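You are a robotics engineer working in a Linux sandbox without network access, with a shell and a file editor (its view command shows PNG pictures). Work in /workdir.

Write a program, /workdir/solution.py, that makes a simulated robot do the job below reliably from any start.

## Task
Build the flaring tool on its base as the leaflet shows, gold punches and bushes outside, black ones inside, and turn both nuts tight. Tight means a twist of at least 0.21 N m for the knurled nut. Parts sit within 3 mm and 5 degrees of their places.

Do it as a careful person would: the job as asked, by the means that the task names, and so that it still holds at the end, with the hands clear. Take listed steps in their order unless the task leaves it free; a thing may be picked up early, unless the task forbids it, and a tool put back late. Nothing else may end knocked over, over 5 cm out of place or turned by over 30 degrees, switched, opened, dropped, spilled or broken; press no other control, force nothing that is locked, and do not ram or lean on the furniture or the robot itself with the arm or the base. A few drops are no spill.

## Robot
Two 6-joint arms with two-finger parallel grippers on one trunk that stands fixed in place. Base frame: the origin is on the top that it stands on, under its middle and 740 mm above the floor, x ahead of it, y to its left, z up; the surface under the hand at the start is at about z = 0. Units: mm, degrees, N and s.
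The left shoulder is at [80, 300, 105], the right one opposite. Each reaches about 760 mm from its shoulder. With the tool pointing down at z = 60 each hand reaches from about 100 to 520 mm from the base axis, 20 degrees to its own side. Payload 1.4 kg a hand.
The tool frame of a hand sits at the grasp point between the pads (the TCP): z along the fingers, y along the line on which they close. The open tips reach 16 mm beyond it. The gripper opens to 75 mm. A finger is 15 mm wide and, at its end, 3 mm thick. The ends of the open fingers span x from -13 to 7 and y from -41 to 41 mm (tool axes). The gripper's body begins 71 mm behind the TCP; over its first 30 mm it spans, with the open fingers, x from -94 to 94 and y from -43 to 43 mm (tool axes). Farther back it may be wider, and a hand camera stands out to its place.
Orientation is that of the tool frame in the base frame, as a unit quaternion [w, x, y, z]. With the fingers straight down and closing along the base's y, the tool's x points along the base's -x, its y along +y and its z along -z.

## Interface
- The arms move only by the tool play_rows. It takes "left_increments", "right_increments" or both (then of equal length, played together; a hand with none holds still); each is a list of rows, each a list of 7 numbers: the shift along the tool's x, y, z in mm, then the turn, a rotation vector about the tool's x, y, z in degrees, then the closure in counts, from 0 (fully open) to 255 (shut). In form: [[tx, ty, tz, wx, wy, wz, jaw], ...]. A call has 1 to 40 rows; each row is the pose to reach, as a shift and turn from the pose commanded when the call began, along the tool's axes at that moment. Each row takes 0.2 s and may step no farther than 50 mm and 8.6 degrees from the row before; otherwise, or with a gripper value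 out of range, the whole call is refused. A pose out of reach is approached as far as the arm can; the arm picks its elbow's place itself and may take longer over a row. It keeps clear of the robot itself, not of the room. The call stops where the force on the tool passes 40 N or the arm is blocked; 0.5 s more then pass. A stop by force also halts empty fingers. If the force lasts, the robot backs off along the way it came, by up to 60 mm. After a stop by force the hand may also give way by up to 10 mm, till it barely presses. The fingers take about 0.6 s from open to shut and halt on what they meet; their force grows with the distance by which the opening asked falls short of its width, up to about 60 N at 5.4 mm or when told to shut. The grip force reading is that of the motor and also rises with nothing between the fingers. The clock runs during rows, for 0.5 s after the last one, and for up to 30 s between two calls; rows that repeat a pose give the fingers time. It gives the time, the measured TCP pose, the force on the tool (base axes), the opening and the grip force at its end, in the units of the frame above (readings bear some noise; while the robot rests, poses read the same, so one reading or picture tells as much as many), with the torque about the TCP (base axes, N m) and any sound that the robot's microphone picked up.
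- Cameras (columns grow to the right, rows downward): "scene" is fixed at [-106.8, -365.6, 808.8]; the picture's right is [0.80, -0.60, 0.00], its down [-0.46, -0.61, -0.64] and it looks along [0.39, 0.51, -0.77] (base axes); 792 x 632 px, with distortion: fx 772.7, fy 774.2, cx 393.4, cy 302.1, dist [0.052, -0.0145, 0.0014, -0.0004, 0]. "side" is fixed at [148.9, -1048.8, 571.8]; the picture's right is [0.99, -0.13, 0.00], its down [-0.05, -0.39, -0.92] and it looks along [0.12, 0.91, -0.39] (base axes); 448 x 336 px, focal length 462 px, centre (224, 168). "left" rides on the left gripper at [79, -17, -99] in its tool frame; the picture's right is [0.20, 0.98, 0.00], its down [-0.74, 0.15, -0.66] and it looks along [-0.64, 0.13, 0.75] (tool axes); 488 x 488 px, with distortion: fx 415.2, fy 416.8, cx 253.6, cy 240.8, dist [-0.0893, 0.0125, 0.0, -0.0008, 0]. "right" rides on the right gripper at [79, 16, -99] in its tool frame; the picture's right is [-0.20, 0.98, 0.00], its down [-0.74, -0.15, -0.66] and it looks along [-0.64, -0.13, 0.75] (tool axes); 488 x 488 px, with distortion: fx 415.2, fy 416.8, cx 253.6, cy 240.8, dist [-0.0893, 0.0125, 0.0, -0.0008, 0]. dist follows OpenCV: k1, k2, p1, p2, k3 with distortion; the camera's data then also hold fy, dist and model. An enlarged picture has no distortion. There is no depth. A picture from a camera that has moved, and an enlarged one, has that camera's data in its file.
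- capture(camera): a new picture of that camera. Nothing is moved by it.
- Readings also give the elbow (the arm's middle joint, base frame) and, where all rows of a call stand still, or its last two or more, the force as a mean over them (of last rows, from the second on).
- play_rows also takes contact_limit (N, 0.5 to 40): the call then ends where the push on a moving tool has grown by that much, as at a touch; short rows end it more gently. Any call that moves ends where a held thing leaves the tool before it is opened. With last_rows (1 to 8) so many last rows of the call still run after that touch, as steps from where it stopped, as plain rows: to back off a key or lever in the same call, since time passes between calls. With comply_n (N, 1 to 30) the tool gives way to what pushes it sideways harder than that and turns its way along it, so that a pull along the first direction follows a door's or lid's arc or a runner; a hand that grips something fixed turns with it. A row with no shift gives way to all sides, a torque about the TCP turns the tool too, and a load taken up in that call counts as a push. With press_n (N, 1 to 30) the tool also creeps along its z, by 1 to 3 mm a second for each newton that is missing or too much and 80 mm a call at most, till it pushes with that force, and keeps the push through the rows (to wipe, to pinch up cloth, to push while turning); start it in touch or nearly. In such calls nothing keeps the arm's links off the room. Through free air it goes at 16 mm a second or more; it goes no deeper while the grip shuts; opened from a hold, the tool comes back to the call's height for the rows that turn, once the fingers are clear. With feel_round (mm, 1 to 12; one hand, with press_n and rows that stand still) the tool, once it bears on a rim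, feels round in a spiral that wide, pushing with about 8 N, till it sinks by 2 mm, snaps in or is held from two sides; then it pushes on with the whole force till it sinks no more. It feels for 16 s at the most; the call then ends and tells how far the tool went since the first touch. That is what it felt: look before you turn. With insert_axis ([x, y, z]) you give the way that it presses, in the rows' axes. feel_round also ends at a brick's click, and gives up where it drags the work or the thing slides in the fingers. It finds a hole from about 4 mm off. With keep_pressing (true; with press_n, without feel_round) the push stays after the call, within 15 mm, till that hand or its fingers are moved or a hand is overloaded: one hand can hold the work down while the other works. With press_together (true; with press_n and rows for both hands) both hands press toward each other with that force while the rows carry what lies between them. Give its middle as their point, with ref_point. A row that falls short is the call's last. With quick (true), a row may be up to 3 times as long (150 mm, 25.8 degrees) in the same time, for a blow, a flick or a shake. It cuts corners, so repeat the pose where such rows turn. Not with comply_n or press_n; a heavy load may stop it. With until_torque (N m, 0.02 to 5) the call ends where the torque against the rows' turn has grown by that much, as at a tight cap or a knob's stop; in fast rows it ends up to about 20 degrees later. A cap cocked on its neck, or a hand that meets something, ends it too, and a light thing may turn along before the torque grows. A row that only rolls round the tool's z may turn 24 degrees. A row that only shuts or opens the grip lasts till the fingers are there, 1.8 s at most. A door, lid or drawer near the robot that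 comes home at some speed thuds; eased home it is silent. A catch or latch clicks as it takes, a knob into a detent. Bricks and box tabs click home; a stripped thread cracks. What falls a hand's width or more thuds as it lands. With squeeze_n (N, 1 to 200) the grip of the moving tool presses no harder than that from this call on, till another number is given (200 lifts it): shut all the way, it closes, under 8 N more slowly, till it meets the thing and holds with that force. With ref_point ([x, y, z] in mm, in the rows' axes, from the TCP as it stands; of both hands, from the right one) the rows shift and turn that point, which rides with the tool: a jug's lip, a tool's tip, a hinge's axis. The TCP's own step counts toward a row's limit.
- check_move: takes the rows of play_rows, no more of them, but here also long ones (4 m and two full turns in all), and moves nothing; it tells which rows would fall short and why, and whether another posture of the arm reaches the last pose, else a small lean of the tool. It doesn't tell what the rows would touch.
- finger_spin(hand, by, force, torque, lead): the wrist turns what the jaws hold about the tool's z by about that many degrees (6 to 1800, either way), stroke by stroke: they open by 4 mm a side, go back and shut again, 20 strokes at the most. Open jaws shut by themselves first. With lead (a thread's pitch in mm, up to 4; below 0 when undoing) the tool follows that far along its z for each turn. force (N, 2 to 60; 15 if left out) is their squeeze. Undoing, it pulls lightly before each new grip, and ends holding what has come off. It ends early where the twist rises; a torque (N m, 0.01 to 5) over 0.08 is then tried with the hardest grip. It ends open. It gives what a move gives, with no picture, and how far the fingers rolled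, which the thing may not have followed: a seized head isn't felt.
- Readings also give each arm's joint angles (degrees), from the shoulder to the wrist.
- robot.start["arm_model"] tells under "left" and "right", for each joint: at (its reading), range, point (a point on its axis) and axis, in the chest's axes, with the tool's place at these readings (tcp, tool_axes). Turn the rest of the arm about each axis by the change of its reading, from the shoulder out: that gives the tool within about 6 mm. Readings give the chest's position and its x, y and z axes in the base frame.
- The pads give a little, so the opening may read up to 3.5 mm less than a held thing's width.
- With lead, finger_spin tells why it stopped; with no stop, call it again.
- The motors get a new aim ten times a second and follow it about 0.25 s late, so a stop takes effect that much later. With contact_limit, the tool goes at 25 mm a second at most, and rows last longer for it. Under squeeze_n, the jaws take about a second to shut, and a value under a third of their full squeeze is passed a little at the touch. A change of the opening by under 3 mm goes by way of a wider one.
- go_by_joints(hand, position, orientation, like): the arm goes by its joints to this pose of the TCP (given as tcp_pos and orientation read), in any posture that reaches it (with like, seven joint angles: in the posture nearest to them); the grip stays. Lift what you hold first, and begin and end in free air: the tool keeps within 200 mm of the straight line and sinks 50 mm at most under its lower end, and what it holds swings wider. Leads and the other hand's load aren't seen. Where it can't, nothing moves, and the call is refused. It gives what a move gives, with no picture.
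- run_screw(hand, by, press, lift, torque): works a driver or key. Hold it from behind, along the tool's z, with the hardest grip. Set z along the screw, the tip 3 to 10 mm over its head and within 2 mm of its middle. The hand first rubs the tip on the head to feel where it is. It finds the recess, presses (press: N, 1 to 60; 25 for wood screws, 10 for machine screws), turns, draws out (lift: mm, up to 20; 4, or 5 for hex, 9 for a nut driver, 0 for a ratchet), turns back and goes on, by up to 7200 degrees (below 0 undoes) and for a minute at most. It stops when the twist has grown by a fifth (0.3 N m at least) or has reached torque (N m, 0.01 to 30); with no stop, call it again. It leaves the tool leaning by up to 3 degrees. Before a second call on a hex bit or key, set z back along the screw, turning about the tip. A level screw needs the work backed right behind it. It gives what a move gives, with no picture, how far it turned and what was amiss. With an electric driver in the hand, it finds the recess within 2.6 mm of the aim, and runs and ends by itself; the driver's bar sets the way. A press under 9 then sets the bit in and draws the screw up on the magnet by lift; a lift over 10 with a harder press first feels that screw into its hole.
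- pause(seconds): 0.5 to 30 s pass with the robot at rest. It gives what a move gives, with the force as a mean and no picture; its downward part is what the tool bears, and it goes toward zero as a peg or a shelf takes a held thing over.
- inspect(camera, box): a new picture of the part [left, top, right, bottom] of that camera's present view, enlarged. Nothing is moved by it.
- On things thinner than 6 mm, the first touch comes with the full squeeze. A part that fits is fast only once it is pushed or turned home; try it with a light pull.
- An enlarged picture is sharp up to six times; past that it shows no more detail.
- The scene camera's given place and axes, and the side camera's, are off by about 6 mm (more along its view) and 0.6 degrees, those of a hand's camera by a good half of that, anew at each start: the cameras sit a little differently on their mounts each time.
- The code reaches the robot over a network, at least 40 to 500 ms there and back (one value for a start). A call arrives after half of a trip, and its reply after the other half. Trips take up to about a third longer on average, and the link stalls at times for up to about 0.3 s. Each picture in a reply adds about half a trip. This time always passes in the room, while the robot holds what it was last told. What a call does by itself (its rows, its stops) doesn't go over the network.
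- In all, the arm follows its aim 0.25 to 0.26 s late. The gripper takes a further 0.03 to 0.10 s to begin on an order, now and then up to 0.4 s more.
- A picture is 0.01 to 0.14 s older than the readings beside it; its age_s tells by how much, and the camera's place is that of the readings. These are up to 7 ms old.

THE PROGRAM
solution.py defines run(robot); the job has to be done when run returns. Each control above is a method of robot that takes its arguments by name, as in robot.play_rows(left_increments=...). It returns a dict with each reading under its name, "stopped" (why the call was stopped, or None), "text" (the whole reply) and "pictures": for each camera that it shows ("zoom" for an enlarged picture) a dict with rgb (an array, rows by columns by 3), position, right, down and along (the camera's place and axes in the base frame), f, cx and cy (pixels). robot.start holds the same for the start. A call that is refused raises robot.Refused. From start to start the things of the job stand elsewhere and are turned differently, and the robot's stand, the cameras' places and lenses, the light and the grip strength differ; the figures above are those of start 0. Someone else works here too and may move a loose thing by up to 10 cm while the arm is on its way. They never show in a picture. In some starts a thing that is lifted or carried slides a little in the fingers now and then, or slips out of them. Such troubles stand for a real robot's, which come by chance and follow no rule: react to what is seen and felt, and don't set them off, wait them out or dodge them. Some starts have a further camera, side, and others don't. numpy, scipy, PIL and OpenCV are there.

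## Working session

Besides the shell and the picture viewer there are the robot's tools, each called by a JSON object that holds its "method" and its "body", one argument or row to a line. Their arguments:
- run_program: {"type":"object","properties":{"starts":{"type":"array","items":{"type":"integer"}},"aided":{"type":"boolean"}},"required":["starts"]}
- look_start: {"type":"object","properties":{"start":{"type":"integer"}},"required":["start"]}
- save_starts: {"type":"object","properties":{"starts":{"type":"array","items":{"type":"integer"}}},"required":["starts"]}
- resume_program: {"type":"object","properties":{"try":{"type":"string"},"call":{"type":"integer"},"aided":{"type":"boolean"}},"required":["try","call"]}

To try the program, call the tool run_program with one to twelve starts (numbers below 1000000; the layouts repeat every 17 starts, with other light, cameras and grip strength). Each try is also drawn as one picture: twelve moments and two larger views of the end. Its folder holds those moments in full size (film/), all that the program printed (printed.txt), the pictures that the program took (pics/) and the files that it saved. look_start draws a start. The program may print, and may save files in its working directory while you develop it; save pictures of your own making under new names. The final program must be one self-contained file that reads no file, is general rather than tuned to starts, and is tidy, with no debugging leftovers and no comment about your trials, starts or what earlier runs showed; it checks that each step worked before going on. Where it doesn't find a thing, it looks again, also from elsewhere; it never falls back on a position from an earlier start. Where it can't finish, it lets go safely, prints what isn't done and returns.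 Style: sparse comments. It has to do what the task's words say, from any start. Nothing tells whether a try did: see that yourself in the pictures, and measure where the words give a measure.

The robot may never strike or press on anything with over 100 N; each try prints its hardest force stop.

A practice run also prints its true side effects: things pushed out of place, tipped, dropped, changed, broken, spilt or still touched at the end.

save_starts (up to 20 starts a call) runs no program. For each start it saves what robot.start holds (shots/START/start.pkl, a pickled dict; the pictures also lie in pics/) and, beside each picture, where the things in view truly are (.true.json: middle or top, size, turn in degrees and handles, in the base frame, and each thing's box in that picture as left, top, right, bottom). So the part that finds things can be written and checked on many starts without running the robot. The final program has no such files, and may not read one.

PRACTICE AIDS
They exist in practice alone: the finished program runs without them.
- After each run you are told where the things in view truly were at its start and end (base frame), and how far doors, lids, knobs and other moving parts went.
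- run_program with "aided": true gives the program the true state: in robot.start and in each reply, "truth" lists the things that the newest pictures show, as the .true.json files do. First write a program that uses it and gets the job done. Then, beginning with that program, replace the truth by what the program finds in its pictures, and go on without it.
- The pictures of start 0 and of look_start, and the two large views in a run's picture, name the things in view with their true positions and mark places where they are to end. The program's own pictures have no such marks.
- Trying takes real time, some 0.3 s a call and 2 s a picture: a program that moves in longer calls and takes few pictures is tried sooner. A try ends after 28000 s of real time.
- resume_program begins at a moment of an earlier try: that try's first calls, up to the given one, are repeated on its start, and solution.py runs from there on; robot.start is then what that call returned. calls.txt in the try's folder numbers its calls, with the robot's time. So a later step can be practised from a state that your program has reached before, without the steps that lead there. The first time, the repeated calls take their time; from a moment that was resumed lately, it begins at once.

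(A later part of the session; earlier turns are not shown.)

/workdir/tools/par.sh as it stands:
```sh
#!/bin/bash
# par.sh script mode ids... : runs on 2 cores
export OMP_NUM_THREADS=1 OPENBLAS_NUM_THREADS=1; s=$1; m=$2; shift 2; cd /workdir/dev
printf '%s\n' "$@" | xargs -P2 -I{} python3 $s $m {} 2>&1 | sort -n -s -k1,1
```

```bash
cd /workdir; (timeout 560 tools/par.sh t_dry.py x 4 15 7 3 > /tmp/dry.txt 2>&1 &) ; cat src/k_moves.py src/m_main.py
```

```text
from j_survey import *


# ---------------------------------------------------------------- planning the moves

class Seat:
    """A part's place on the base. At each gate (a height of its underside) it meets something that it must pass."""

    def __init__(self, shape, x, z, gates, drops=(0,)):
        self.shape, self.T, self.gates, self.drops = shape, shift(x, 0, z), np.array(gates) - z, drops
        self.put(None)

    def put(self, thing):
        """For a nut, level is how far down it has run, and zero is what the arm's camera reads too high."""
        self.thing, self.tight, self.level, self.zero = thing, False, self.T[2, 3], None


def assembly_steps():
    def pair(shape, x, *rest):
        return [Seat(shape, s * x, *rest) for s in (-1, 1)]

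    def four(shapes, *rest):
        return pair(shapes["black"], INNER, *rest) + pair(shapes["gold"], OUTER, *rest)

    posts = (POST_TOP, 99)
    return [pair(DOWEL, PIN, 6, [22]), [Seat(DIE_PLATE, 0, 22, [46], (0, 4, 8))], four(BUSH, 23, [36], (0, 3, 6)),
            pair(COLLAR, POST, 22, posts, (0, 8, 20)), pair(SPRING, POST, 32, posts, (0, 10)),
            [Seat(PUNCH_PLATE, 0, 70, posts)], four(PUNCH, 54, [84, 72], (0, 3, 6, 10)),
            [Seat(BACKING_PLATE, 0, 94, posts)], pair(NUT, POST, NUT_START, [POST_TOP])]


NUT_START, NUT_END = 111, 102
PICK_RISE, HOVER, DEAR = 50, 10, 60


def pick_site(bench, arm, thing, G, T):
    room, centre = bench.workspace(arm, thing), Thing(thing.shape, T).centre
    on_base = bench.base.solids()[0].distance(T[:3, 3] * (1, 1, 0)) < 1
    out = centre[:2] - arm.axis[:2]
    return Site(arm, thing.shape, G, T, max(PICK_RISE, on_base * (POST_TOP + HOVER - T[2, 3])), room, 12,
                skews=(0, -10, 10, -20, 20) if lies(thing.shape, T) else (0,),
                screens=[s for s in room if s.distance(centre) < 70], veer=unit(out) * (norm(out) < 135 and not on_base))


def seat_site(bench, arm, thing, G, seat):
    return Site(arm, seat.shape, G, bench.base.T @ seat.T, seat.gates[0] + HOVER, bench.workspace(arm, thing), 8,
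                seat.drops, screens=bench.base.solids()[1:])


def spot_site(bench, arm, thing, G, T, drops=(0,)):
    return Site(arm, thing.shape, G, T, PICK_RISE, bench.workspace(arm, thing), 12, drops)


def holds_for(bench, thing):
    """After a setback the costs are shaken, so that another hold gets its turn."""
    G, cost = holds(thing.shape, thing.T[2, 2] > 0.94)
    return G, cost + bench.rng.uniform(0, 5 * min(bench.setbacks, 4), len(cost))


def plan_direct(bench, thing, seat, need):
    G, cost = holds_for(bench, thing)
    return best_pair([(pick_site(bench, arm, thing, G, thing.T), seat_site(bench, arm, thing, G, seat))
                      for arm in bench.arms], cost, need)


def stable_tilts(thing):
    """How a part can be put on the table, the way nearest to its present one first."""
    tilts = [tilt for tilt in resting_tilts(thing.shape) if tilt < 180][:2] if thing.shape.round else [0]
    return tilts if thing.T[2, 2] > 0.94 else tilts[::-1]


def free_spots(bench, thing, tilt, arms, avoid=()):
    """Poses for a part on bare table within reach of these arms, the handiest first."""
    shape = thing.shape
    stances = turn(2, np.arange(0, 360 if tilt else 1 if shape.round else 180, 30)) @ turn(1, tilt)
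    stances = shift(z=-apply(stances, shape.hull)[..., 2].min(1)) @ stances @ shift(z=-shape.grip)
    x, y = grid(np.arange(130, 520, 25), np.arange(-450, 451, 25))
    T = (shift(x, y)[:, None] @ stances).reshape(-1, 4, 4) @ shift(z=shape.grip)
    P = apply(T, shape.spheres[::3, :3])
    gap = clearance(P, shape.spheres[::3, 3], bench.room(thing) + list(avoid), 70, -np.inf)
    cost = 70 - gap + bench.rng.uniform(0, 25, len(T))
    for arm in arms:
        cost += 0.3 * np.maximum(abs(norm(P.mean(1)[:, :2] - arm.axis[:2], axis=1) - 340) - 40, 0)
    order = np.argsort(cost)
    return T[order[((gap > 22) & bench.on_table(P).all(1))[order]]]


def plan_aside(bench, thing, seat=None, avoid=(), need=CLEAR):
    """A move to bare table; with a seat, to a place from which the part can then be fitted. Gives cost, stop, place."""
    G, cost = holds_for(bench, thing)
    firsts, found = {}, [(np.inf, None, None)]
    for arm in bench.arms:
        site = pick_site(bench, arm, thing, G, thing.T)
        usable = list(itertools.islice((h for h in np.argsort(cost + site.cost.min(1)) if site.best(h, need)), 50))
        if usable:
            firsts[arm] = G[usable], cost[usable], pick_site(bench, arm, thing, G[usable], thing.T)
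    H, next_cost = holds(thing.shape)
    seats = {arm: seat_site(bench, arm, thing, H, seat) for arm in bench.arms} if seat else {}
    seats = {arm: site for arm, site in seats.items() if np.isfinite(site.cost).any()}
    tries = [zip(itertools.repeat((a, b)), free_spots(bench, thing, stable_tilts(thing)[0], {a, b}, avoid)[:40])
             for a in firsts for b in (seats if seat else [a])]
    for count, ((a, b), T) in enumerate(t for turn_of_all in zip(*tries) for t in turn_of_all):
        G, cost, site = firsts[a]
        first, stop = best_pair([(site, spot_site(bench, a, thing, G, T))], cost, need)
        if stop:
            second = best_pair([(pick_site(bench, b, thing, H, T), seats[b])], next_cost, need)[0] if seat else 0
            found.append((first + second, stop, T))
        if count > 8 and min(f[0] for f in found) < 45 + 2 * count:
            break
    return min(found, key=lambda f: f[0])


def plan_fetch(bench, jobs, need):
    """Takes a part to its seat, by way of the table if that is much easier."""
    direct = []
    for thing, seat in jobs:
        direct.append((*plan_direct(bench, thing, seat, need), thing, seat))
        if direct[-1][0] < 25:
            break
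    cost, stop, thing, goal = min(direct, key=lambda d: d[0])
    if cost >= DEAR and not (stop and thing.staged):
        for part, seat in sorted(dict(jobs).items(), key=lambda job: job[0].staged):
            both, first, T = plan_aside(bench, part, seat, need=need)
            if both < cost + 25:
                return part, first, T
    return stop and (thing, stop, goal)


def plan_room(bench, parts):
    """Moves a neighbour of these parts away."""
    gaps = {t: min(norm(t.centre - part.centre) for part in parts) - t.shape.hi[0] for t in bench.loose() if t.staged < 3}
    for thing in sorted((t for t in gaps if gaps[t] < 110), key=lambda t: gaps[t] + 40 * t.staged)[:6]:
        _, stop, T = plan_aside(bench, thing, avoid=solids_of(parts))
        if stop:
            return thing, stop, T
    return None


def plan_step(bench, seats):
    """The next move towards filling one of these seats: the part, the stop where it is picked and its goal."""
    jobs = [(thing, seat) for seat in seats for thing in bench.loose(seat.shape)]
    move = (plan_fetch(bench, jobs, CLEAR) or plan_fetch(bench, jobs, 0) or plan_room(bench, list(dict(jobs)))
            or plan_fetch(bench, jobs, -0.8))
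    if not move:
        for part in dict(jobs):
            if part.on is None:
                forget(bench, part)
        raise Trouble("no arm can take the %s" % seats[0].shape.name)
    return move


def awkwardness(bench, T):
    """How badly a base at T suits the arms: one must turn each nut, and the one by the parts block does most."""
    def strain(r, most):
        return np.maximum(r - most, 0) + np.maximum(200 - r, 0)

    posts = apply(T, [(-POST, 0, 0), (POST, 0, 0)])[..., :2]
    main = bench.nearer(bench.board.centre)
    near, far = (norm(posts - arm.axis[:2], axis=-1) for arm in (main, bench.other(main)))
    return ((2 * np.minimum(strain(near, 320), strain(far, 320)) + 0.4 * strain(near, 400)).sum(-1)
            + 0.4 * np.maximum(far.mean(-1) - 440, 0))


def plan_drag(bench):
    """A pull on a post that brings the base nearer: the stop, the base's poses on the way and what is in the way."""
    base, trail = bench.base, 122
    end, bearing, length = grid((0, 180), np.arange(-110, 111, 10), np.arange(30, 331, 20))
    s = length[:, None] * np.linspace(0, 1, 10)
    swing = bearing[:, None] - 2 * np.degrees(np.arctan(np.tan(np.radians(bearing[:, None] / 2)) * np.exp(-s / trail)))
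    hitch = (base.T @ turn(2, end) @ shift(POST))[:, None]
    pulled = hitch @ turn(2, bearing[:, None]) @ shift(s) @ turn(2, -bearing[:, None])
    ways = np.concatenate([pulled @ turn(2, share * swing) for share in (0.6, 1)], 1) @ inv(hitch) @ base.T
    gain = awkwardness(bench, base.T) - awkwardness(bench, ways[:, [9, -1]]).mean(1) - 0.04 * length
    rim = BASE.spheres[(abs(BASE.spheres[:, :2]) > BASE.hi[:2] - 4).any(1)][::2]

    def gaps(T, solids):
        return clearance(apply(T, rim[:, :3]), rim[:, 3], solids, 50, -np.inf)

    loose = [t for t in bench.loose() if t.T[2, 3] < 20]
    fixed = bench.room(*bench.group(base), *loose)
    options = []
    for k in np.flatnonzero(gain > 15):
        room = gaps(ways[k], fixed)
        if room.min() > min(10, room[0] - 0.5):
            blockers = [t for t in loose if gaps(ways[k], t.solids()).min() < min(20, gaps(base.T[None], t.solids())[0] - 0.5)]
            options.append((gain[k] - 0.6 * (50 - room[-1]) - 15 * len(blockers), k, blockers))
    G, cost = holds(GUIDE)
    G, cost = G[1::4], cost[1::4]
    for worth, k, blockers in sorted(options, key=lambda o: -o[0])[:40]:
        around = {arm: bench.workspace(arm, *bench.group(base), *blockers) for arm in bench.arms}
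        pulls = pulled[k] @ inv(hitch[k])
        sites = [Site(arm, GUIDE, G, hitch[k, 0], 75, around[arm] + base.solids()[:1], 16) for arm in bench.arms]
        for site in sites:
            for pull in (pulls[5], pulls[-1], shift(z=75) @ pulls[-1]):
                site.cost += 15 / np.maximum(site.arm.slack(site.arm.solve(pull @ site.tool)), 1e-3)
        for total, site, hold in sorted(((cost[h] + site.cost[h].min(), site, h) for site in sites for h in range(len(G))),
                                        key=lambda c: c[0]):
            stop = total < DEAR and site.best(hold)
            if worth > 0 and stop and stop.cost < DEAR and all(
                    stop.arm.gaps(stop.arm.solve(shift(z=np.arange(0, 76, 15)) @ pulls[j % 10] @ stop.tool),
                                  around[stop.arm] + Thing(BASE, ways[k, j]).solids(), stop.width).min() > 2
                    for j in (0, 3, 6, 9, 16, 19)):
                return stop, pulls[-1], ways[k], blockers
    return None


def plan_strokes(bench, centre):
    """The arm and the hold that turn a nut farthest in one stroke, where the stroke begins and how long it is."""
    yaws, options = np.arange(720, 0, -5), [(None, None, 0, 0, np.inf)]
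    for arm, lean in itertools.product(bench.arms, range(-24, 25, 8)):
        hold = shift(z=11) @ turn(1, lean) @ DOWN @ shift(z=-NUT.grip)
        low, high, above = (arm.solve(shift(*centre[:2], z) @ turn(2, yaws) @ inv(hold))
                            for z in (NUT_END, NUT_START, NUT_START + 18))
        fine = np.minimum(arm.slack(low), arm.slack(high)) > 1.2
        if fine.any():
            fine[fine] = arm.gaps(low[fine], bench.workspace(arm, *bench.group(bench.base)), NUT.width + 12) > 0
        options += [(arm, hold, yaws[k], 5 * np.cumprod(fine[k + 1:]).sum(), abs(lean))
                    for k in np.flatnonzero(fine & (arm.slack(above) > 1.2))]
    return max(options, key=lambda o: o[3] / (1 + o[4] / 16))[:4]
from l_skills import *


# ---------------------------------------------------------------- the job

def withdraw(bench, arm):
    """Lifts a hand clear and leaves it empty."""
    arm.play([arm.aim] * 3)
    if arm.held and arm.width < 2:
        arm.held.T = arm.pose @ arm.grasp
        bench.things.remove(arm.held)
        bench.hints.append(arm.held.centre * (1, 1, 0))
        arm.held = arm.load = None
    if not arm.held and arm.jaw == 255:
        arm.set_jaws(arm.width + 12, squeeze_n=200)
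    arm.rise_clear(bench.airspace(arm), arm.width, 8)
    if arm.held:
        see_held(bench, arm)
        lay_down(bench, arm)


def find_again(bench, view, thing):
    """Checks where the base or the parts block is, and follows it if it has been moved."""
    group = bench.group(thing)
    for search, spin in ((6, 0), (130, 45)):
        fit = Fit(view, group, (search, search, 1, 0.1, 0.1, 1 + spin), bench.room(*group), reach=4, search=search,
                  tries=spins(UP, spin, 3))
        if fit.support > 0.55:
            if norm(fit.x) > 4:
                bench.relocate(thing, flat(*fit.T[:2, 3], 0, heading(fit.T[:2, 0])))
                look_over(bench, thing)
            return
    look_over(bench, thing, 30)


def recover(bench, seats):
    """Empties the hands and finds out anew where everything is."""
    for arm in bench.arms:
        withdraw(bench, arm)
    if bench.surveyed:
        views = overview(bench)
        for thing in (bench.base, bench.board):
            find_again(bench, views[0], thing)
        for seat in seats:
            if not seat.thing and seat.shape in missing(bench):
                thing = Thing(seat.shape, bench.base.T @ seat.T, bench.base)
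                height = see_seated(bench, bench.nearer(thing.centre), thing, False)
                if height is not None and abs(height) < 2:
                    seat.put(thing)
                    bench.things.append(thing)
        if missing(bench) not in ([], [RACK]):
            search(bench, *views)


def carry(bench, thing, stop, goal):
    log('==', thing.shape.name, stop.arm.name, thing.centre, 'seat' if isinstance(goal, Seat) else goal[:3, 3], round(stop.cost), twist(inv(stop.tool) @ stop.part @ shift(z=thing.shape.grip) @ DOWN))
    if thing.misses > 2 and thing.on is None:
        forget(bench, thing)
        raise Trouble("the %s may not lie as it was seen" % thing.shape.name)
    stop.arm.failures.append(stop.tool)
    thing.misses += 1
    pick(bench, thing, stop)
    stop.arm.failures.pop()
    thing.misses = 0
    if isinstance(goal, Seat):
        fit_in(bench, stop.arm, goal)
    else:
        lay_down(bench, stop.arm, [goal])


def check_plate(bench, thing):
    if thing.shape in PLATES and not look_over(bench, thing):
        forget(bench, thing)
        raise Trouble("the %s is not where it was" % thing.shape.name)


def bring_near(bench):
    """Slides the base to where the arms can work on it, after clearing its way."""
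    for _ in range(10):
        plan = awkwardness(bench, bench.base.T) > 45 and plan_drag(bench)
        if not plan:
            return
        stop, pull, ways, blockers = plan
        checkpoint(bench)
        if blockers:
            check_plate(bench, blockers[0])
            _, stop, T = plan_aside(bench, blockers[0], avoid=[Thing(BASE, way).solids()[0] for way in ways[::3]])
            if not stop:
                raise Trouble("the %s is in the way of the base" % blockers[0].shape.name)
            carry(bench, blockers[0], stop, T)
        else:
            log('== drag', stop.arm.name, pull[:2, 3], twist(bench.base.T), twist(ways[9]), twist(ways[-1]))
            drag(bench, stop, pull, ways[10:])
            log('   now', twist(bench.base.T))


def fill(bench, seats):
    for _ in range(5 * len(seats)):
        empty = [seat for seat in seats if not seat.thing]
        if not empty:
            return
        parts = [thing for seat in empty for thing in bench.loose(seat.shape)]
        if not parts:
            raise Trouble("cannot find the %s" % empty[0].shape.name)
        checkpoint(bench)
        check_plate(bench, parts[0])
        carry(bench, *plan_step(bench, empty))
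    if not all(seat.thing for seat in seats):
        raise Trouble("the %s does not get to its place" % seats[0].shape.name)


def persist(bench, job, seats=()):
    """Does a job; after a setback it takes stock and tries again."""
    for bench.setbacks in range(10):
        try:
            if bench.setbacks:
                recover(bench, seats)
            return job()
        except (Trouble, bench.robot.Refused) as trouble:
            print("Setback:", trouble)
            log('SETBACK', trouble)
    raise Trouble("too many setbacks")


def leave(bench):
    """Empties the hands and folds the arms away from the tool."""
    actions = [functools.partial(action, arm) for arm in bench.arms for action in (functools.partial(withdraw, bench), bench.park)]
    if bench.base:
        actions.append(lambda: bench.unveil(apply(bench.base.T, BASE.hull)))
    for action in actions:
        try:
            action()
        except (Trouble, bench.robot.Refused) as trouble:
            print("While leaving:", trouble)


def run(robot):
    bench, steps = Bench(robot), assembly_steps()
    bench.steps = steps; bench = resumed(bench); steps = bench.steps
    nuts = steps[-1]

    def finish():
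        fill(bench, nuts)
        tighten(bench, nuts)

    try:
        persist(bench, lambda: bench.surveyed or survey(bench))
        persist(bench, lambda: bring_near(bench))
        for seats in steps[:-1]:
            persist(bench, lambda: fill(bench, seats), seats)
        persist(bench, finish, nuts)
        print("Done: the tool is built and both nuts are tight.")
    except Trouble as trouble:
        undone = [seat.shape.name for seats in steps for seat in seats if not seat.thing]
        print("Not done (%s). Not fitted: %s. Nuts not tight: %d."
              % (trouble, ", ".join(undone) or "none", sum(not seat.tight for seat in nuts)))
    finally:
        leave(bench)
```

```bash
cd /workdir; cat src/l_skills.py
```

```text
from k_moves import *


# ---------------------------------------------------------------- picking and placing

DITHERS = [(0, 0), (1.3, 0), (-1.3, 0), (0, 1.2), (0, -1.2), (2.6, 0), (-2.6, 0)]
PITCH = np.array([0.0, 1.0, 0.0])


def see_held(bench, arm):
    """Measures how the part sits between the fingers; tells whether it has shifted much."""
    thing, before = arm.held, arm.grasp
    if arm.width < 2:
        raise Trouble("the %s has slipped out" % thing.shape.name)
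    thing.T = arm.pose @ arm.grasp
    view = arm.look_at(thing)
    thing.T, view.mask, fits = view.tool @ arm.grasp, 0 * view.mask, []
    for spread, search, most in (((1.5, 0.3, 0.8, 0.7, 2, 0.7), 5, 3), ((6, 0.4, 4, 1, 8, 1), 18, 30)):
        fits.append(Fit(view, [thing], spread, arm.hand_solids(view.tool) + bench.room(), view.tool[:3, :3], 1.5, search,
                        spins(PITCH, most, 3)))
        if fits[0].support > 0.68:
            break
    fit = fits[-1] if fits[-1].support > fits[0].support + 0.08 else fits[0]
    if fit.support > 0.45:
        thing.T, arm.grasp = fit.T, inv(view.tool) @ fit.T
    arm.load = np.c_[apply(arm.grasp, thing.shape.spheres[:, :3]), thing.shape.spheres[:, 3]]
    return norm(apply(arm.grasp, thing.shape.hull) - apply(before, thing.shape.hull), axis=1).max() > 4


def see_base(bench, arm, search=0.0, but=None):
    """How the base seems moved, seen from where the arm is."""
    group = [t for t in bench.group(bench.base) if t is not but]
    others = bench.room(*group) + (arm.held.solids() if arm.held else [])
    return Fit(arm.look(), group, (3, 3, 1, 0.3, 0.3, 1), others, reach=3, search=search, keep=2)


def check_colour(bench, view, thing):
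    for family in (BUSH, PUNCH):
        if thing.shape in family.values():
            share = {s: colour_share(view, Thing(s, thing.T), bench.room(thing)) for s in family.values()}
            log('  colour', thing.shape.name, [round(v, 2) for v in share.values()])
            if max(share.values()) > share[thing.shape] + 0.3:
                thing.shape = max(share, key=share.get)
                raise Trouble("this is a %s" % thing.shape.name)


def go_above(bench, stop):
    bench.park(bench.other(stop.arm))
    bench.go(stop.arm, stop.arm.solve(stop.lift @ stop.tool), 3, None if stop.arm.held else stop.width)


def close_on(arm, shape, width, **options):
    arm.set_jaws(0, **options)
    arm.play([arm.aim] * 2)
    log('  grip', arm.width)
    if abs(arm.width - shape.width + 1.5) > 3.5:
        arm.set_jaws(width, squeeze_n=200)
        raise Trouble("the jaws did not close on the %s" % shape.name)


def confirm(bench, view, fit):
    """Whether a doubtful fit of a turned part is right; the part may have tumbled instead."""
    thing = fit.things[0]
    others = bench.room(thing)
    freer = Fit(view, [Thing(thing.shape, fit.T)], (4, 4, 5, 1, 1, 1), others, reach=1.5)
    tumbled = fit_tumbled(view, thing, others)
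    if tumbled.support > max(0.6, fit.support + 0.15, freer.support + 0.1):
        height = height_above(thing.shape, tumbled.T, supports_among(bench.things))
        sight = thing.centre - view.eye
        thing.T = shift(*sight / -sight[2] * height * (abs(height) < 8)) @ tumbled.T
        raise Trouble("the %s has tumbled" % thing.shape.name)
    return fit.support > 0.45 or (fit.support > 0.35 and freer.support > 0.65)


def pick(bench, thing, stop):
    arm, shape, tool, trim = stop.arm, thing.shape, stop.tool, np.zeros(6)
    go_above(bench, stop)
    spread = (5, 5, 0.7, 0.7, 0.7, 4) if shape.round else (1.5, 1.5, 1.5, 0.4, 0.4, 0.6)
    for first, search in ((True, 12 if shape.round else 5), (False, 4)):
        view = bench.tinted(arm.look_at(thing, search + 8), arm.name, False)
        fit = Fit(view, [thing], spread, bench.room(thing), search=search, tries=spins(UP, 12 * lies(shape, thing.T), 4))
        if fit.support > 0.55 or (confirm(bench, view, fit) if first and shape.round else fit.support > 0.45):
            thing.T, tool = fit.T, fit.move @ tool
        elif first or (fit.support < 0.2 and fit.count > 80):
            forget(bench, thing)
            raise Trouble("the %s is not where it was" % shape.name)
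        if first:
            check_colour(bench, view, thing)
            stopped = arm.slide(shift(z=22) @ tool, 14)
        else:
            stopped = (arm.slide(shift(z=5) @ tool, 5, contact_limit=16)
                       or arm.creep(shift(z=np.array([3, 1.5, 0])) @ tool, trim, contact_limit=16))
        if arm.pose[2, 3] > tool[2, 3] + (3 if stopped else 40 if first else 7):
            raise Trouble("the fingers met something beside the %s" % shape.name)
    log('  crept', twist(inv(tool) @ arm.pose), trim)
    arm.settle(tool, trim, 0.8, 3)
    log('  at', twist(inv(tool) @ arm.pose))
    if arm.pose[2, 3] > tool[2, 3] + 1.2:
        arm.slide(shift(z=0.5) @ arm.pose, 3)
    close_on(arm, shape, stop.width)
    slip = inv(arm.pose) @ tool
    arm.held, arm.grasp = thing, shift(slip[0, 3], 0, slip[2, 3]) @ inv(stop.tool) @ stop.part
    thing.on, arm.load = arm, None
    free = shift(z=STRAIGHT) @ arm.pose
    if arm.follow([*arm.line(free), *arm.line(stop.lift @ arm.pose, free)], 10, 0):
        raise Trouble("the %s did not come up" % shape.name)
    see_held(bench, arm)


def stop_at(site):
    return site.best(0) or site.best(0, -0.9)


def let_go(bench, arm, stop, T, on=None):
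    thing = arm.held
    arm.set_jaws(stop.width)
    arm.play([arm.aim] * 2)
    thing.T, thing.on, arm.held, arm.load = T, on, None, None
    arm.slide(shift(z=max(30, stop.rise - stop.drop)) @ arm.pose, 12)


def find_spot(bench, arm, wanted, avoid):
    """Where to put the held part; at worst it is set down as it is held, to settle by itself."""
    thing = arm.held
    spots = (T for tilt in stable_tilts(thing) + [angle(arm.grasp[:3, 2], -UP)]
             for T in free_spots(bench, thing, tilt, [arm], avoid)[:100])
    for T in itertools.chain(wanted, spots):
        stop = stop_at(spot_site(bench, arm, thing, arm.grasp[None], T, (0, 4)))
        if stop:
            return stop
    raise Trouble("no place to lay down the %s" % thing.shape.name)


def lay_down(bench, arm, wanted=()):
    """Sets the held part on bare table, at the wanted place if that can be done."""
    thing, taken = arm.held, []
    for _ in range(4):
        stop = find_spot(bench, arm, () if taken else wanted, taken)
        go_above(bench, stop)
        see_held(bench, arm)
        tool = shift(z=stop.drop) @ stop.part @ inv(arm.grasp)
        if not arm.slide(shift(z=8) @ tool, 5, contact_limit=16):
            arm.slide(shift(z=-1.5) @ tool, 3, contact_limit=10)
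        if arm.width < 2:
            raise Trouble("the %s has slipped out" % thing.shape.name)
        if arm.pose[2, 3] < tool[2, 3] + 6:
            break
        arm.slide(shift(z=stop.rise) @ tool, 10)
        taken.append(rod(stop.part[:3, 3], stop.part[:3, 3] + UP, 50))
    else:
        raise Trouble("the %s meets something wherever it is put" % thing.shape.name)
    let_go(bench, arm, stop, shift(*((arm.pose @ arm.grasp)[:2, 3] - stop.part[:2, 3])) @ stop.part)
    thing.staged += 1
    if thing.shape.round:
        fit = Fit(arm.look_at(thing, 30), [thing], (8, 8, 0.7, 0.7, 0.7, 12), bench.room(thing), search=20,
                  tries=spins(UP, 32 * lies(thing.shape, thing.T), 4))
        if fit.support < 0.45:
            forget(bench, thing)
            raise Trouble("the %s did not stay where it was put" % thing.shape.name)
        thing.T = fit.T


def insert(bench, arm, seat, stop):
    """Lowers the held part through its gates, with a fresh look at the base before each; tells whether it got home."""
    def tool(level):
        return shift(*aside) @ move @ shift(z=level) @ stop.part @ inv(arm.grasp)

    def height():
        return (arm.pose @ arm.grasp)[2, 3] - (move @ stop.part)[2, 3]

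    def look(search, before):
        arm.held.T = arm.pose @ arm.grasp
        fit = see_base(bench, arm, search)
        if fit.count < 25:
            return before
        if fit.support < 0.4:
            raise Trouble("the base is not where it was")
        return fit.move

    def push(goal):
        """The joints' friction may pass for a touch, so one stop does not end it."""
        for _ in range(3):
            levels = np.linspace(height(), goal, int(abs(height() - goal) / 3) + 2)[1:]
            stopped = arm.play(list(arm.as_read(arm.solve(tool(levels))) + trim), contact_limit=18)
            log('  push', round(goal, 1), round(height(), 1), (arm.pose - tool(goal))[:2, 3], arm.reply[arm.name + '_contact_force'])
            if not stopped or height() < goal + 3.5:
                break

    def peck(gate, dither):
        """A slanting hand gives way forward under a push, so a punch is aimed a little short."""
        x, y = unit(arm.pose[:2, 1])
        aside[:] = np.dot(dither, [(y, -x), (x, y)]) - 1.3 * arm.pose[:2, 2] * (seat.shape in PUNCH.values())
        if height() < gate + 2:
            arm.play([arm.as_read(arm.solve(tool(gate + 5))) + trim] * 2)
        arm.creep(tool(gate + np.array([3, 2, 1])), trim, contact_limit=16)
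        log('  at gate', gate, dither, round(height() - gate, 1), (arm.pose - tool(gate))[:2, 3], trim)
        push(max(gate - 10, stop.drop - 1.5))
        return height() < max(gate - 4.5, stop.drop + 2)

    trim, aside, move = np.zeros(6), np.zeros(2), look(10, np.eye(4))
    for gate in seat.gates:
        arm.creep(tool(gate + np.array([7, 4.5] if height() > gate + 7 else [4.5])), trim, contact_limit=16)
        move = look(6, move)
        if not any(peck(gate, dither) for dither in DITHERS):
            return False
    push(stop.drop - 1.5)
    if norm(apply(move, bench.base.centre) - bench.base.centre) > 2.5:
        T = move @ bench.base.T
        bench.relocate(bench.base, flat(*T[:2, 3], 0, heading(T[:2, 0])))
    return True


def see_seated(bench, arm, thing, here):
    """How far above its place on the base a part is seen, or None; the first look may be from where the hand is."""
    sights, seen = [], None
    for look in range(3):
        if look or not here:
            sights.append(bench.look_from(arm, thing.centre, (200, 240, 280), lambda s: 3 * abs(angle(s, UP) - 50) + sum(
                2 * np.maximum(60 - angle(s, earlier), 0) for earlier in sights if earlier is not None)))
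        base = see_base(bench, arm, 8, but=thing)
        fit = Fit(base.view, [Thing(thing.shape, base.move @ thing.T)], (0.3, 0.3, 8, 0.5, 0.5, 0.5),
                  [s.moved(base.move) for s in solids_of(base.things)], reach=2, search=20)
        if fit.support > 0.5 and fit.covariance[2, 2] < 1 and norm(fit.x[:2]) < 1.5 and fit.x[2] > -3.5:
            seen = fit.x[2]
            if abs(seen) < 2:
                break
    return seen


def fit_in(bench, arm, seat):
    thing, name = arm.held, seat.shape.name
    for _ in range(4):
        stop = stop_at(seat_site(bench, arm, thing, arm.grasp[None], seat))
        if stop is None:
            raise Trouble("the %s cannot be fitted as it is held" % name)
        log('  place', stop.cost, stop.drop, arm.solve(stop.tool))
        go_above(bench, stop)
        if not see_held(bench, arm):
            if insert(bench, arm, seat, stop):
                break
            arm.failures.append(stop.tool)
            arm.slide(shift(z=(shift(z=stop.rise) @ stop.tool)[2, 3] - arm.pose[2, 3]) @ arm.pose, 6)
    else:
        raise Trouble("the %s does not go in" % name)
    let_go(bench, arm, stop, bench.base.T @ seat.T, bench.base)
    height = see_seated(bench, arm, thing, True)
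    if height is None:
        forget(bench, thing)
        raise Trouble("the %s is not in its place" % name)
    if height > 2.5:
        thing.T, thing.on = shift(z=height) @ thing.T, None
        raise Trouble("the %s has not gone home" % name)
    seat.put(thing)


def drag(bench, stop, pull, way):
    """Slides the base over the table by one of its posts."""
    arm = stop.arm
    go_above(bench, stop)
    fit = see_base(bench, arm, 12)
    tool = fit.move @ stop.tool
    if fit.support < 0.45 or arm.slide(tool, 5, contact_limit=16):
        raise Trouble("the base is not where it was")
    close_on(arm, GUIDE, stop.width, squeeze_n=25)
    arm.slide(pull @ arm.pose, 7)
    log('  dragged', (arm.pose - pull @ tool)[:3, 3], arm.reply[arm.name + '_contact_force'])
    share = norm((arm.pose - tool)[:2, 3]) / norm(pull[:2, 3])
    bench.relocate(bench.base, way[round(min(share, 1) * (len(way) - 1))])
    arm.set_jaws(stop.width + 10, squeeze_n=200)
    arm.slide(shift(z=stop.rise) @ arm.pose, 10)
    if not look_over(bench, bench.base, 30):
        raise Trouble("the base is not where it was drawn to")


TWIST, LEAD = 0.45, 1.5


def see_nut(bench, arm, seat, search):
    nut = seat.thing
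    view = arm.look_at(nut, search + 6)
    view.mask[:] = 0
    fit = Fit(view, [nut], (search / 3, search / 3, 2, 0.3, 0.3, 0.1), arm.hand_solids(view.tool) + bench.room(nut),
              search=search)
    if fit.support < 0.4:
        if seat.level > NUT_START - 1.5:
            seat.put(None)
            forget(bench, nut)
        raise Trouble("the nut is not where it was")
    nut.T = shift(*fit.T[:3, 3])
    if seat.zero is None:
        seat.zero = nut.T[2, 3] - NUT_START
    seat.level = nut.T[2, 3] - seat.zero
    return seat.level


def turn_nut(bench, seat, floor):
    """Turns a nut down to a height, or until two strokes running end against its twist; gives the angle turned."""
    def grip(a=0.0):
        return shift(*nut.T[:2, 3], nut.T[2, 3] - 0.5) @ turn(2, yaw - a) @ inv(hold)

    def arc(start, end, lead):
        return arm.solve(np.array([shift(z=-lead * a / 360) @ grip(a)
                                   for a in np.linspace(start, end, int(abs(end - start) / 4) + 2)[1:]]))

    nut, seat.tight = seat.thing, False
    arm, hold, yaw, span = plan_strokes(bench, nut.centre)
    if span < 30:
        raise Trouble("no arm can turn this nut")
    bench.park(bench.other(arm))
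    stops, total, history = 0, 0, []
    bench.go(arm, arm.solve(shift(z=18) @ grip()), 3, NUT.width + 12)
    while not seat.tight:
        z = see_nut(bench, arm, seat, 6 if history else 14)
        low = z < NUT_END + 2
        stalled = stops > 4 or any(total - then > 700 and above - z < 1.2 for then, above in history)
        history.append((total, z))
        if z < floor + 0.25 or (stalled and low):
            seat.tight = stalled
            break
        if stalled:
            if z > NUT_START - 1.5:
                nut.on = None
                seat.put(None)
            raise Trouble("the nut does not run down")
        if len(history) == 1:
            arm.slide(shift(z=15) @ grip(), 4)
        arm.slide(grip(), 4)
        arm.settle(grip(), np.zeros(6), 1.0, 2)
        close_on(arm, NUT, NUT.width + 12)
        stopped = arm.follow(arc(0, min(span, (z - floor) * 360 / LEAD + 20), LEAD), hold=0,
                             degrees=2.5 if stops else 4 if low else 7.6, until_torque=TWIST)
        turned = (yaw - heading((arm.pose @ hold)[:2, 0]) + 30) % 360 - 30
        log('  stroke', nut.T[:3, 3], round(turned), stopped and stopped[:60])
        stops = stops + 1 if stopped and turned < 40 else int(bool(stopped))
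        total, seat.tight = total + turned, low and stops > 1
        arm.set_jaws(NUT.width + 12)
        arm.follow(arc(turned, 0, 0), hold=2)
    arm.slide(shift(z=25) @ grip(), 8)
    return total


def tighten(bench, seats):
    """The backing plate rocks on the punches, so the nuts go down in turns until neither turns any more."""
    for seat, other in [seats, seats[::-1]] * 7:
        checkpoint(bench)
        floor = -np.inf if other.tight else min(other.level - 1.2, NUT_END + 1.5)
        if turn_nut(bench, seat, floor) > 90:
            other.tight = False
        log('  nuts', [(round(s.level, 1), s.zero and round(s.zero, 1), s.tight) for s in seats])
        if seat.tight and other.tight:
            return
    raise Trouble("the nuts do not get tight")
```

```bash
cd /workdir; cat src/d_arm.py src/e_paths.py
```

```text
from c_vision import *


# ---------------------------------------------------------------- the arms

JOINT_LO, JOINT_HI = np.array([-100, -70, 18, -86, -80, -116]), np.array([100, 110, 165, 86.5, 80, 116])
SHOULDER, UPPER_ARM, FOREARM, CRANK, WRIST, TOOL = 20.1, 263.7, 252.1, 13.73, 73.4, (44.0, 0.0, 166.3)
TIP, FULL_OPEN = 16.0, 75.0
TIPS = np.array([0, 0, TIP])
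# Sections of a finger: z, least x, thickness.
FINGER = np.array([(16, -5, 2.8), (6, -14.5, 4.8), (-10, -29, 7.6), (-25, -43, 14), (-42, -63, 21),
                   (-51, -93, 26), (-62, -93, 26)])
FINGER_FRONT = 5.5


def finger_spheres():
    rows = []
    for z in (15.6, 12, 6, 0, -8, -16, -25, -34, -42, -51, -60):
        back, thick = (np.interp(-z, -FINGER[:, 0], FINGER[:, k]) for k in (1, 2))
        margin = 0.4 + (15.6 - z) * 0.05
        for x in np.linspace(back, FINGER_FRONT, int((FINGER_FRONT - back) / (4 + margin * 2)) + 2):
            rows += [(x, y, z, margin) for y in np.linspace(margin * 0.8, thick, 2 + int(thick / 13))]
    return np.array(rows)


def body_spheres(side):
    rows = [(x, y, -73, 14) for x in np.linspace(-83, -3, 8) for y in np.linspace(-34, 34, 7)]
    rows += [(-44, 0, z, 36) for z in (-105, -130)] + [(-44, y, -166, 42) for y in (-15, 15)]
    rows += [(87, -18 * side, -107, 21)] + [(x, -0.2 * x * side, -120, 14) for x in (0, 20, 40, 60, 75)]
    return np.array(rows, float)


FINGER_SPHERES = finger_spheres()
LINK_SPHERES = {1: [(0, 0, z, 52) for z in (60, 130, 200, 264)],
                2: [(-60, 0, z, 50) for z in (30, 90, 150, 200, 245)] + [(0, 0, 0, 52)],
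                3: [(0, 0, 30, 42), (-45, 0, 73, 42), (45, 0, 73, 42)]}


class Trouble(Exception):
    """A step that did not work and may be tried again."""


def chain(q):
    """The frames of the links and of the tool, seen from the arm's own base."""
    q = np.moveaxis(np.asarray(q, float), -1, 0)
    crank = np.radians(CRANK)
    L = [turn(2, q[0]) @ shift(x=SHOULDER)]
    L.append(L[0] @ turn(1, q[1]))
    L.append(L[1] @ shift(z=UPPER_ARM) @ turn(1, q[2]))
    L.append(L[2] @ shift(-FOREARM * np.sin(crank), 0, FOREARM * np.cos(crank)) @ turn(1, q[3]))
    L.append(L[3] @ shift(z=WRIST) @ turn(0, q[4]))
    return L + [L[4] @ turn(2, q[5]) @ shift(*TOOL)]


def unchain(T):
    W = T[..., :3, 3] - T[..., :3, :3] @ TOOL
    yaw = heading(W)
    R = turn(2, -yaw) @ T
    pitch = np.arctan2(R[..., 0, 2], R[..., 2, 2]) % (2 * np.pi)
    r = np.hypot(W[..., 0], W[..., 1]) - SHOULDER - WRIST * np.sin(pitch)
    z = W[..., 2] - WRIST * np.cos(pitch)
    bent = np.arccos(np.clip((r * r + z * z - UPPER_ARM ** 2 - FOREARM ** 2) / (2 * UPPER_ARM * FOREARM), -1, 1))
    q1 = np.degrees(np.arctan2(r, z) - np.arctan2(FOREARM * np.sin(bent), UPPER_ARM + FOREARM * np.cos(bent)))
    q2 = np.degrees(bent) + CRANK
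    return np.stack([yaw, q1, q2, np.degrees(pitch) - q1 - q2, -np.degrees(np.arcsin(R[..., 1, 2].clip(-1, 1))),
                     np.degrees(np.arctan2(R[..., 1, 0], R[..., 1, 1]))], -1)


def paced(path, step, degrees):
    """Rows through waypoints in joint space, easing in and out."""
    def between(t):
        return np.stack([np.interp(t, np.arange(len(path)), q) for q in path.T], -1)

    at = np.linspace(0, len(path) - 1, 1 + max(60, 3 * len(path)))
    T = chain(between(at))[-1]
    d = twist(inv(T[:-1]) @ T[1:])
    rows = np.r_[0, np.cumsum(np.maximum(norm(d[:, :3], axis=1) / step, norm(d[:, 3:], axis=1) / degrees) + 1e-9)]
    n = int(rows[-1] + 0.95) + 1
    pace = np.minimum(1, 0.55 * np.minimum(np.arange(1, n + 1), np.arange(n, 0, -1)))
    return list(between(np.interp(np.cumsum(pace) / pace.sum() * rows[-1], rows, at)))


def jaw_counts(width):
    return int(round(255 * (1 - np.clip(width / FULL_OPEN, 0, 1))))


class Arm:
    """Joint angles and poses are true ones, but for aim and read, which are as the motors count them.

    errors: six joint offsets, four sags, shift and turn of the camera, tilt and shift of the base.
    failures: poses of the tool at which a step went wrong.
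    """

    def __init__(self, robot, name):
        self.robot, self.name, self.side = robot, name, 1 if name == "left" else -1
        self.axis = np.array([60.0, 300.0 * self.side, 105.0])
        self.jaw, self.held, self.grasp, self.load, self.failures = 0, None, None, None, []
        self.take(robot.start)
        self.lose_track()
        picture = robot.start["pictures"][name]
        self.lens = np.array([picture["f"], picture["cx"], picture["cy"], len(picture["rgb"])])
        self.given_mount = inv(shift(*self.axis) @ chain(self.read)[-1]) @ camera_pose(picture)
        self.errors = np.zeros(21)
        self.body = body_spheres(self.side)
        self.rest = np.array([42.0 * self.side, -35, 115, 76, 0, 0])

    def take(self, reply):
        self.reply = reply
        R = Rotation.from_quat(np.roll(reply[self.name + "_orientation"], -1)).as_matrix()
        self.read = unchain(frame(R, reply[self.name + "_tcp_pos"] - self.axis))

    @property
    def width(self):
        return self.reply[self.name + "_width"]

    @property
    def mount(self):
        about_tips = shift(z=TIP) @ from_twist(np.r_[0, 0, 0, self.errors[13:16]]) @ shift(z=-TIP)
        return about_tips @ shift(*self.errors[10:13]) @ self.given_mount

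    @property
    def stand(self):
        return from_twist(np.r_[self.axis + self.errors[18:], self.errors[16:18], 0])

    @property
    def q(self):
        return self.read + self.bend(self.read)

    @property
    def pose(self):
        return self.links(self.q)[-1]

    def links(self, q):
        stand = self.stand
        return [stand @ T for T in chain(q)]

    def solve(self, T):
        return unchain(inv(self.stand) @ T)

    def slack(self, q):
        """Degrees left to the nearest joint limit."""
        q = q - self.errors[:6] - np.r_[0, self.errors[6:10], 0] * (0, 8, 4, 0, 0, 0)
        return np.minimum(q - JOINT_LO, JOINT_HI - q).min(-1)

    def gravity(self, q):
        L = chain(q)
        at = [T[..., :3, 3] for T in L]
        masses = [(1.4, (at[1] + at[2]) / 2), (1.0, (at[2] + at[3]) / 2), (0.8, (at[3] + at[4]) / 2),
                  (0.8, at[4] + 70 * L[5][..., :3, 2])]
        return np.stack([sum(m * (np.cross(p - at[j], -0.00981 * UP) * L[j][..., :3, int(j < 4)]).sum(-1)
                             for m, p in masses[j - 1:]) for j in range(1, 5)], -1)

    def bend(self, q):
        """True less read joint angles: an offset and a sag under the arm's weight."""
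        out = np.zeros(np.shape(q)) + self.errors[:6]
        out[..., 1:5] += self.errors[6:10] * self.gravity(q)
        return out

    def as_read(self, q):
        return q - self.bend(q - self.bend(q))

    def hand_spheres(self, width):
        half = np.concatenate([FINGER_SPHERES + (0, w / 2, 0, 0) for w in np.atleast_1d(width)])
        return np.concatenate([half, half * (1, -1, 1, 1), self.body])

    def hand_hulls(self, T):
        hulls = [apply(T, grid((-94, 8), (-46, 46), (-68, -85)).T)]
        for sign, (a, b) in itertools.product((-1, 1), zip(FINGER, FINGER[1:])):
            hulls.append(apply(T, [(x, sign * (self.width / 2 + y), z) for z, back, thick in (a, b)
                                   for x in (back, FINGER_FRONT) for y in (0, thick)]))
        return hulls

    def hand_solids(self, T):
        parts = [box((-94, -46, -85), (8, 46, -62))]
        for sign, (a, b) in itertools.product((-1, 1), zip(FINGER, FINGER[1:])):
            near, far = sorted((sign * self.width / 2, sign * (self.width / 2 + b[2])))
            parts.append(box((b[1], near, b[0]), (FINGER_FRONT, far, a[0])))
        return [s.moved(T) for s in parts]

    def solids(self, margin=0.0, parked=False):
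        L = self.links(self.rest if parked else self.q)
        at = [T[:3, 3] for T in L]
        knee = apply(L[2], (-60, 0, 0))
        parts = [rod(self.axis * (1, 1, 0), self.axis + 40 * UP, 58), rod(at[1], apply(L[1], (0, 0, 310)), 52),
                 rod(knee - 40 * L[2][:3, 2], at[3] + 35 * L[2][:3, 2], 52),
                 box((-88, -45, -35), (88, 45, 110)).moved(L[3]),
                 box((-96, -66, -170), (10, 66, -20)).moved(L[5]), box((-45, -50, -25), (9, 50, 17)).moved(L[5]),
                 box((0, -34, -130), (104, 34, -90)).moved(L[5])]
        return [Solid(s.T, s.half + margin, s.rounded) for s in parts]

    def gaps(self, q, solids, width, load=None, brush=0.0, deepest=-1.0):
        """Clearance of the arm and its load at each row of joint angles; the fingertips may brush the table."""
        L = self.links(q)
        S = self.hand_spheres(width) if load is None else np.concatenate([self.hand_spheres(width), load])
        P = [apply(L[5], S[:, :3])] + [apply(L[k], np.array(v)[:, :3]) for k, v in LINK_SPHERES.items()]
        radii = np.concatenate([S[:, 3]] + [np.array(v)[:, 3] for v in LINK_SPHERES.values()])
        gap = clearance(np.concatenate(P, 1), radii, solids, floor=-brush * (radii < 1.7), deepest=deepest)
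        return np.minimum(gap, self.own_gaps(q, S))

    def own_gaps(self, q, spheres):
        """Clearance between spheres in the tool frame and the upper arm."""
        gap, folded = np.full(q.shape[:-1], np.inf), q[..., 2] > 110
        L = chain(q[folded] - self.errors[:6])
        own = apply(inv(L[1]) @ L[5], spheres[:, :3])
        own[..., 2] -= own[..., 2].clip(-60, UPPER_ARM)
        gap[folded] = (norm(own, axis=2) - spheres[:, 3]).min(1) - 57
        return gap

    def play(self, aims, **options):
        """Sends rows; returns why the arm stopped, if it did."""
        for first in range(0, len(aims), 40):
            part = np.array(aims[first:first + 40])
            rows = twist(inv(chain(self.aim)[-1]) @ chain(part)[-1]).round(3).tolist()
            self.take(self.robot.play_rows(**{self.name + "_increments": [r + [self.jaw] for r in rows]}, **options))
            stopped = self.reply["stopped"] or ("out of reach" in self.reply["text"] and "out of reach")
            if stopped:
                self.aim = self.stopped_at(np.concatenate([[self.aim], part]), stopped)
                return stopped
            self.aim = part[-1]
        return None

    def stopped_at(self, aims, why):
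        """A stop at a touch leaves the command on the rows' line; any other leaves it near the reading."""
        q = np.concatenate([np.linspace(a, b, 12) for a, b in zip(aims, aims[1:])])
        miss = norm(apply(chain(q)[-1], TIPS[None])[:, 0] - apply(chain(self.read)[-1], TIPS), axis=1)
        if "contact" in why and miss.min() < 6:
            self.doubt[:3, :3] += 0.5 * np.eye(3)
            return q[miss.argmin()]
        self.lose_track()
        return self.aim

    def lose_track(self):
        self.aim, self.doubt = self.read, np.diag([9.0] * 3 + [0.6] * 3)
        self.doubt_at = chain(self.aim)[-1][:3, 3]

    def resync(self):
        """After a free move: weighs the reading against the pose that is believed to be commanded."""
        A, R = chain(self.aim)[-1], chain(self.read)[-1]
        lever = np.eye(6)
        lever[:3, 3:] = np.radians(np.cross(np.eye(3), A[:3, 3] - self.doubt_at)).T
        about = shift(*A[:3, 3])
        miss = twist(inv(about) @ R @ inv(A) @ about)
        doubt = lever @ self.doubt @ lever.T + np.diag([0.01 + 20 * (norm(miss[:3]) > 8)] * 3 + [0.0005] * 3)
        gain = doubt @ inv(doubt + np.diag([3.0] * 3 + [0.25] * 3))
        self.aim = unchain(about @ from_twist(gain @ miss) @ inv(about) @ A)
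        self.doubt, self.doubt_at = doubt - gain @ doubt, A[:3, 3]

    def follow(self, path, step=44.0, hold=1, degrees=7.6, **options):
        aims = paced(np.concatenate([[self.aim], self.as_read(np.array(path))]), step, degrees)
        return self.play(aims + aims[-1:] * hold, **options)

    def cruise(self, way, solids, hold):
        """Goes from corner to corner of a route, the slower the nearer it passes something."""
        aims = [self.aim]
        for a, b in zip(way, way[1:]):
            speed = np.interp(self.gaps(np.linspace(a, b, 60), solids, self.width, self.load), (2, 11), (0.25, 1))
            aims += paced(np.array([aims[-1], self.as_read(b)]), 44 * speed, 7.6 * speed)
            aims += aims[-1:]
        return self.play(aims[1:] + aims[-1:] * (hold - 1))

    def creep(self, poses, trim, **options):
        """Steps through free air, adding to trim what the joints fall short by."""
        for goal in self.as_read(self.solve(poses)):
            stopped = self.play([goal + trim], **options)
            if stopped:
                return stopped
            trim[:] = np.clip(trim + 0.6 * np.clip(goal - self.read, -0.6, 0.6), -1.5, 1.5)

    def line(self, T, start=None):
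        start = self.pose if start is None else start
        d = twist(inv(start) @ T)
        n = int(max(norm(d[:3]) / 10, norm(d[3:]) / 4)) + 1
        return self.solve(np.array([start @ from_twist(d * (k + 1) / n) for k in range(n)]))

    def slide(self, T, step=12.0, **options):
        return self.follow(self.line(T), step, 0, **options)

    def rise_clear(self, solids, width, need):
        """Goes up until it is clear of these solids with the jaws at one or several widths."""
        for way in (UP, UP + 0.7 * unit((self.pose[:3, 3] - self.axis) * (1, 1, 0))):
            ups = shift(*np.outer(way, np.arange(0, 120, 8))) @ self.pose
            ups = ups[:max(1, np.cumprod(self.slack(self.solve(ups)) > 0).sum())]
            gaps = self.gaps(self.solve(ups), solids, width, self.load)
            k = (gaps.clip(0, need) + 0.01 * np.arange(len(ups)) * (gaps.max() < need)).argmax()
            if k == 0 or self.slide(ups[k], 8) != "out of reach":
                break

    def settle(self, T, trim, within, tries):
        """Nudges the fingertips to a pose; the joints stick, so each nudge adds what is still missing."""
        goal = self.as_read(self.solve(T))
        for _ in range(tries):
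            miss = norm((apply(self.pose, TIPS) - apply(T, TIPS)) * (1, 1, 0.6))
            if miss < within:
                break
            if miss > 8 or abs(goal + trim - self.aim).max() > 3:
                self.slide(T, 5)
            else:
                trim = np.clip(trim + 0.6 * (goal - self.read), -1.1, 1.1)
                self.play([goal + trim] * 2)

    def set_jaws(self, width, **options):
        self.jaw = jaw_counts(width)
        return self.play([self.aim], **options)

    def look(self, box=None):
        if box is None:
            picture = self.robot.capture(camera=self.name)["pictures"][self.name]
        else:
            picture = self.robot.inspect(camera=self.name, box=[int(v) for v in box])["pictures"]["zoom"]
        return self.view_of(picture)

    def look_at(self, thing, margin=12.0):
        """A picture that is enlarged as far as the thing allows."""
        camera = self.pose @ self.mount
        P = apply(inv(camera) @ thing.T, thing.shape.hull)
        uv = P[:, :2] / np.maximum(P[:, 2:], 20) * self.lens[0] + self.lens[1:3]
        side = max(np.ptp(uv, axis=0).max() + 2 * margin * self.lens[0] / norm(P.mean(0)), 170)
        if side > 0.75 * self.lens[3]:
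            return self.look()
        corner = np.clip((uv.min(0) + uv.max(0) - side) / 2, 0, self.lens[3] - side)
        return self.look(np.r_[corner, corner + side])

    def view_of(self, picture):
        self.read = unchain(shift(*-self.axis) @ camera_pose(picture) @ inv(self.given_mount))
        view = View(picture)
        view.arm, view.read = self, self.read
        self.repose(view)
        view.mask = cv2.dilate(view.paint(self.hand_hulls(view.tool)), np.ones((3, 3)),
                               iterations=int(1 + view.f[0] / 200))
        return view

    def repose(self, view):
        view.tool = self.links(view.read + self.bend(view.read))[-1]
        view.T = view.tool @ self.mount
from d_arm import *


# ---------------------------------------------------------------- free moves and viewpoints

JOINT_WEIGHT = np.array([1.0, 1.0, 0.8, 0.6, 0.6, 0.5])
# The layer over the table in which parts may lie that have not been seen.
BLANKET = box((30, -900, 0), (900, 900, 42))


def travel(a, b):
    return norm((a - b) * JOINT_WEIGHT, axis=-1)


def exits(arm, q, detours):
    """Short ways out of a pose: up, folded in, and some at random."""
    def raised(by):
        up = arm.solve(shift(z=by) @ arm.links(q)[-1])
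        return up if arm.slack(up) > 0 else np.clip(up, JOINT_LO + arm.errors[:6], JOINT_HI + arm.errors[:6] - 2)

    tucked, swung = np.array([q[0], -15, 100, 75, q[4], q[5]]), q - (0, 14 * (q[1] > 0), 0, 0, 0, 0)
    jitter = np.random.default_rng(0).normal((0, -10, 0, 0, 0, 0), (12, 12, 12, 12, 20, 30), (detours, 6))
    vias = [[], [raised(35)], [raised(80)], [raised(130)], [swung], [raised(60), tucked], [swung, tucked]]
    return [[q, *via] for via in vias + list(np.clip(q + jitter, JOINT_LO + 6, JOINT_HI - 6)[:, None])]


def route(arm, start, goal, groups):
    """Waypoints in joint space that keep clear of each group of solids, the more so the farther from both ends."""
    ends = np.array([start, goal])
    zones = [(solids, arm.gaps(ends, solids, arm.width, arm.load, deepest=-99)) for solids in groups]

    def is_free(a, b):
        q = np.linspace(a, b, int(travel(a, b) / 1.2) + 2)
        growth = 0.12 * norm(arm.links(q)[-1][:, None, :3, 3] - arm.links(ends)[-1][:, :3, 3], axis=2) - 0.8
        for k, (solids, gaps) in itertools.product(range(min(5, len(q))), zones):
            need = np.minimum((gaps + growth[k::5]).min(1), room)
            if (arm.gaps(q[k::5], solids, arm.width, arm.load, deepest=need.min()) < need).any():
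                return False
        return True

    for room, detours in ((11, 0), (7, 40), (3, 80), (0, 200)):
        if is_free(start, goal):
            return ends
        leave, enter = ([way for way in exits(arm, q, detours) if all(map(is_free, way, way[1:]))] for q in ends)
        pairs = sorted(itertools.product(leave, enter), key=lambda p: travel(p[0][-1], p[1][-1]) + sum(
            travel(a, b) for way in p for a, b in zip(way, way[1:])))
        for out, back in pairs[:50] + pairs[50::len(pairs) // 100 + 1]:
            if is_free(out[-1], back[-1]):
                return np.array(out + back[::-1])
    raise Trouble("no free path for the %s arm" % arm.name)


def viewpoints(arm, point, distances):
    """Joint angles that show a point above the fingers, and the slant of each line of sight."""
    yaw, pitch, lean, far = grid(np.arange(0, 360, 15), (-30, -15, 0, 15, 30), (-30, -15, 0, 15, 30), distances)
    T = turn(2, yaw) @ DOWN @ turn(1, pitch) @ turn(0, lean)
    at = arm.mount[:3, 3] + far[:, None] * (arm.mount[:3, :3] @ unit(np.array([0, -0.2, 1])))
    T[:, :3, 3] = point - (T[:, :3, :3] @ at[..., None])[..., 0]
    q = arm.solve(T)
    ok = arm.slack(q) > 2
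    eyes = (T[ok] @ arm.mount)[:, :3, 3]
    return q[ok], eyes, angle(eyes - point, UP)


def first_free(arm, q, cost, solids, width, need=9.0, load=None):
    order = np.argsort(cost)
    order = order[np.isfinite(cost[order])]
    for part in np.array_split(order, len(order) // 60 + 1) if len(order) else ():
        free = part[arm.gaps(q[part], solids, width, load) >= need]
        if len(free):
            return free[0]
    return None
```

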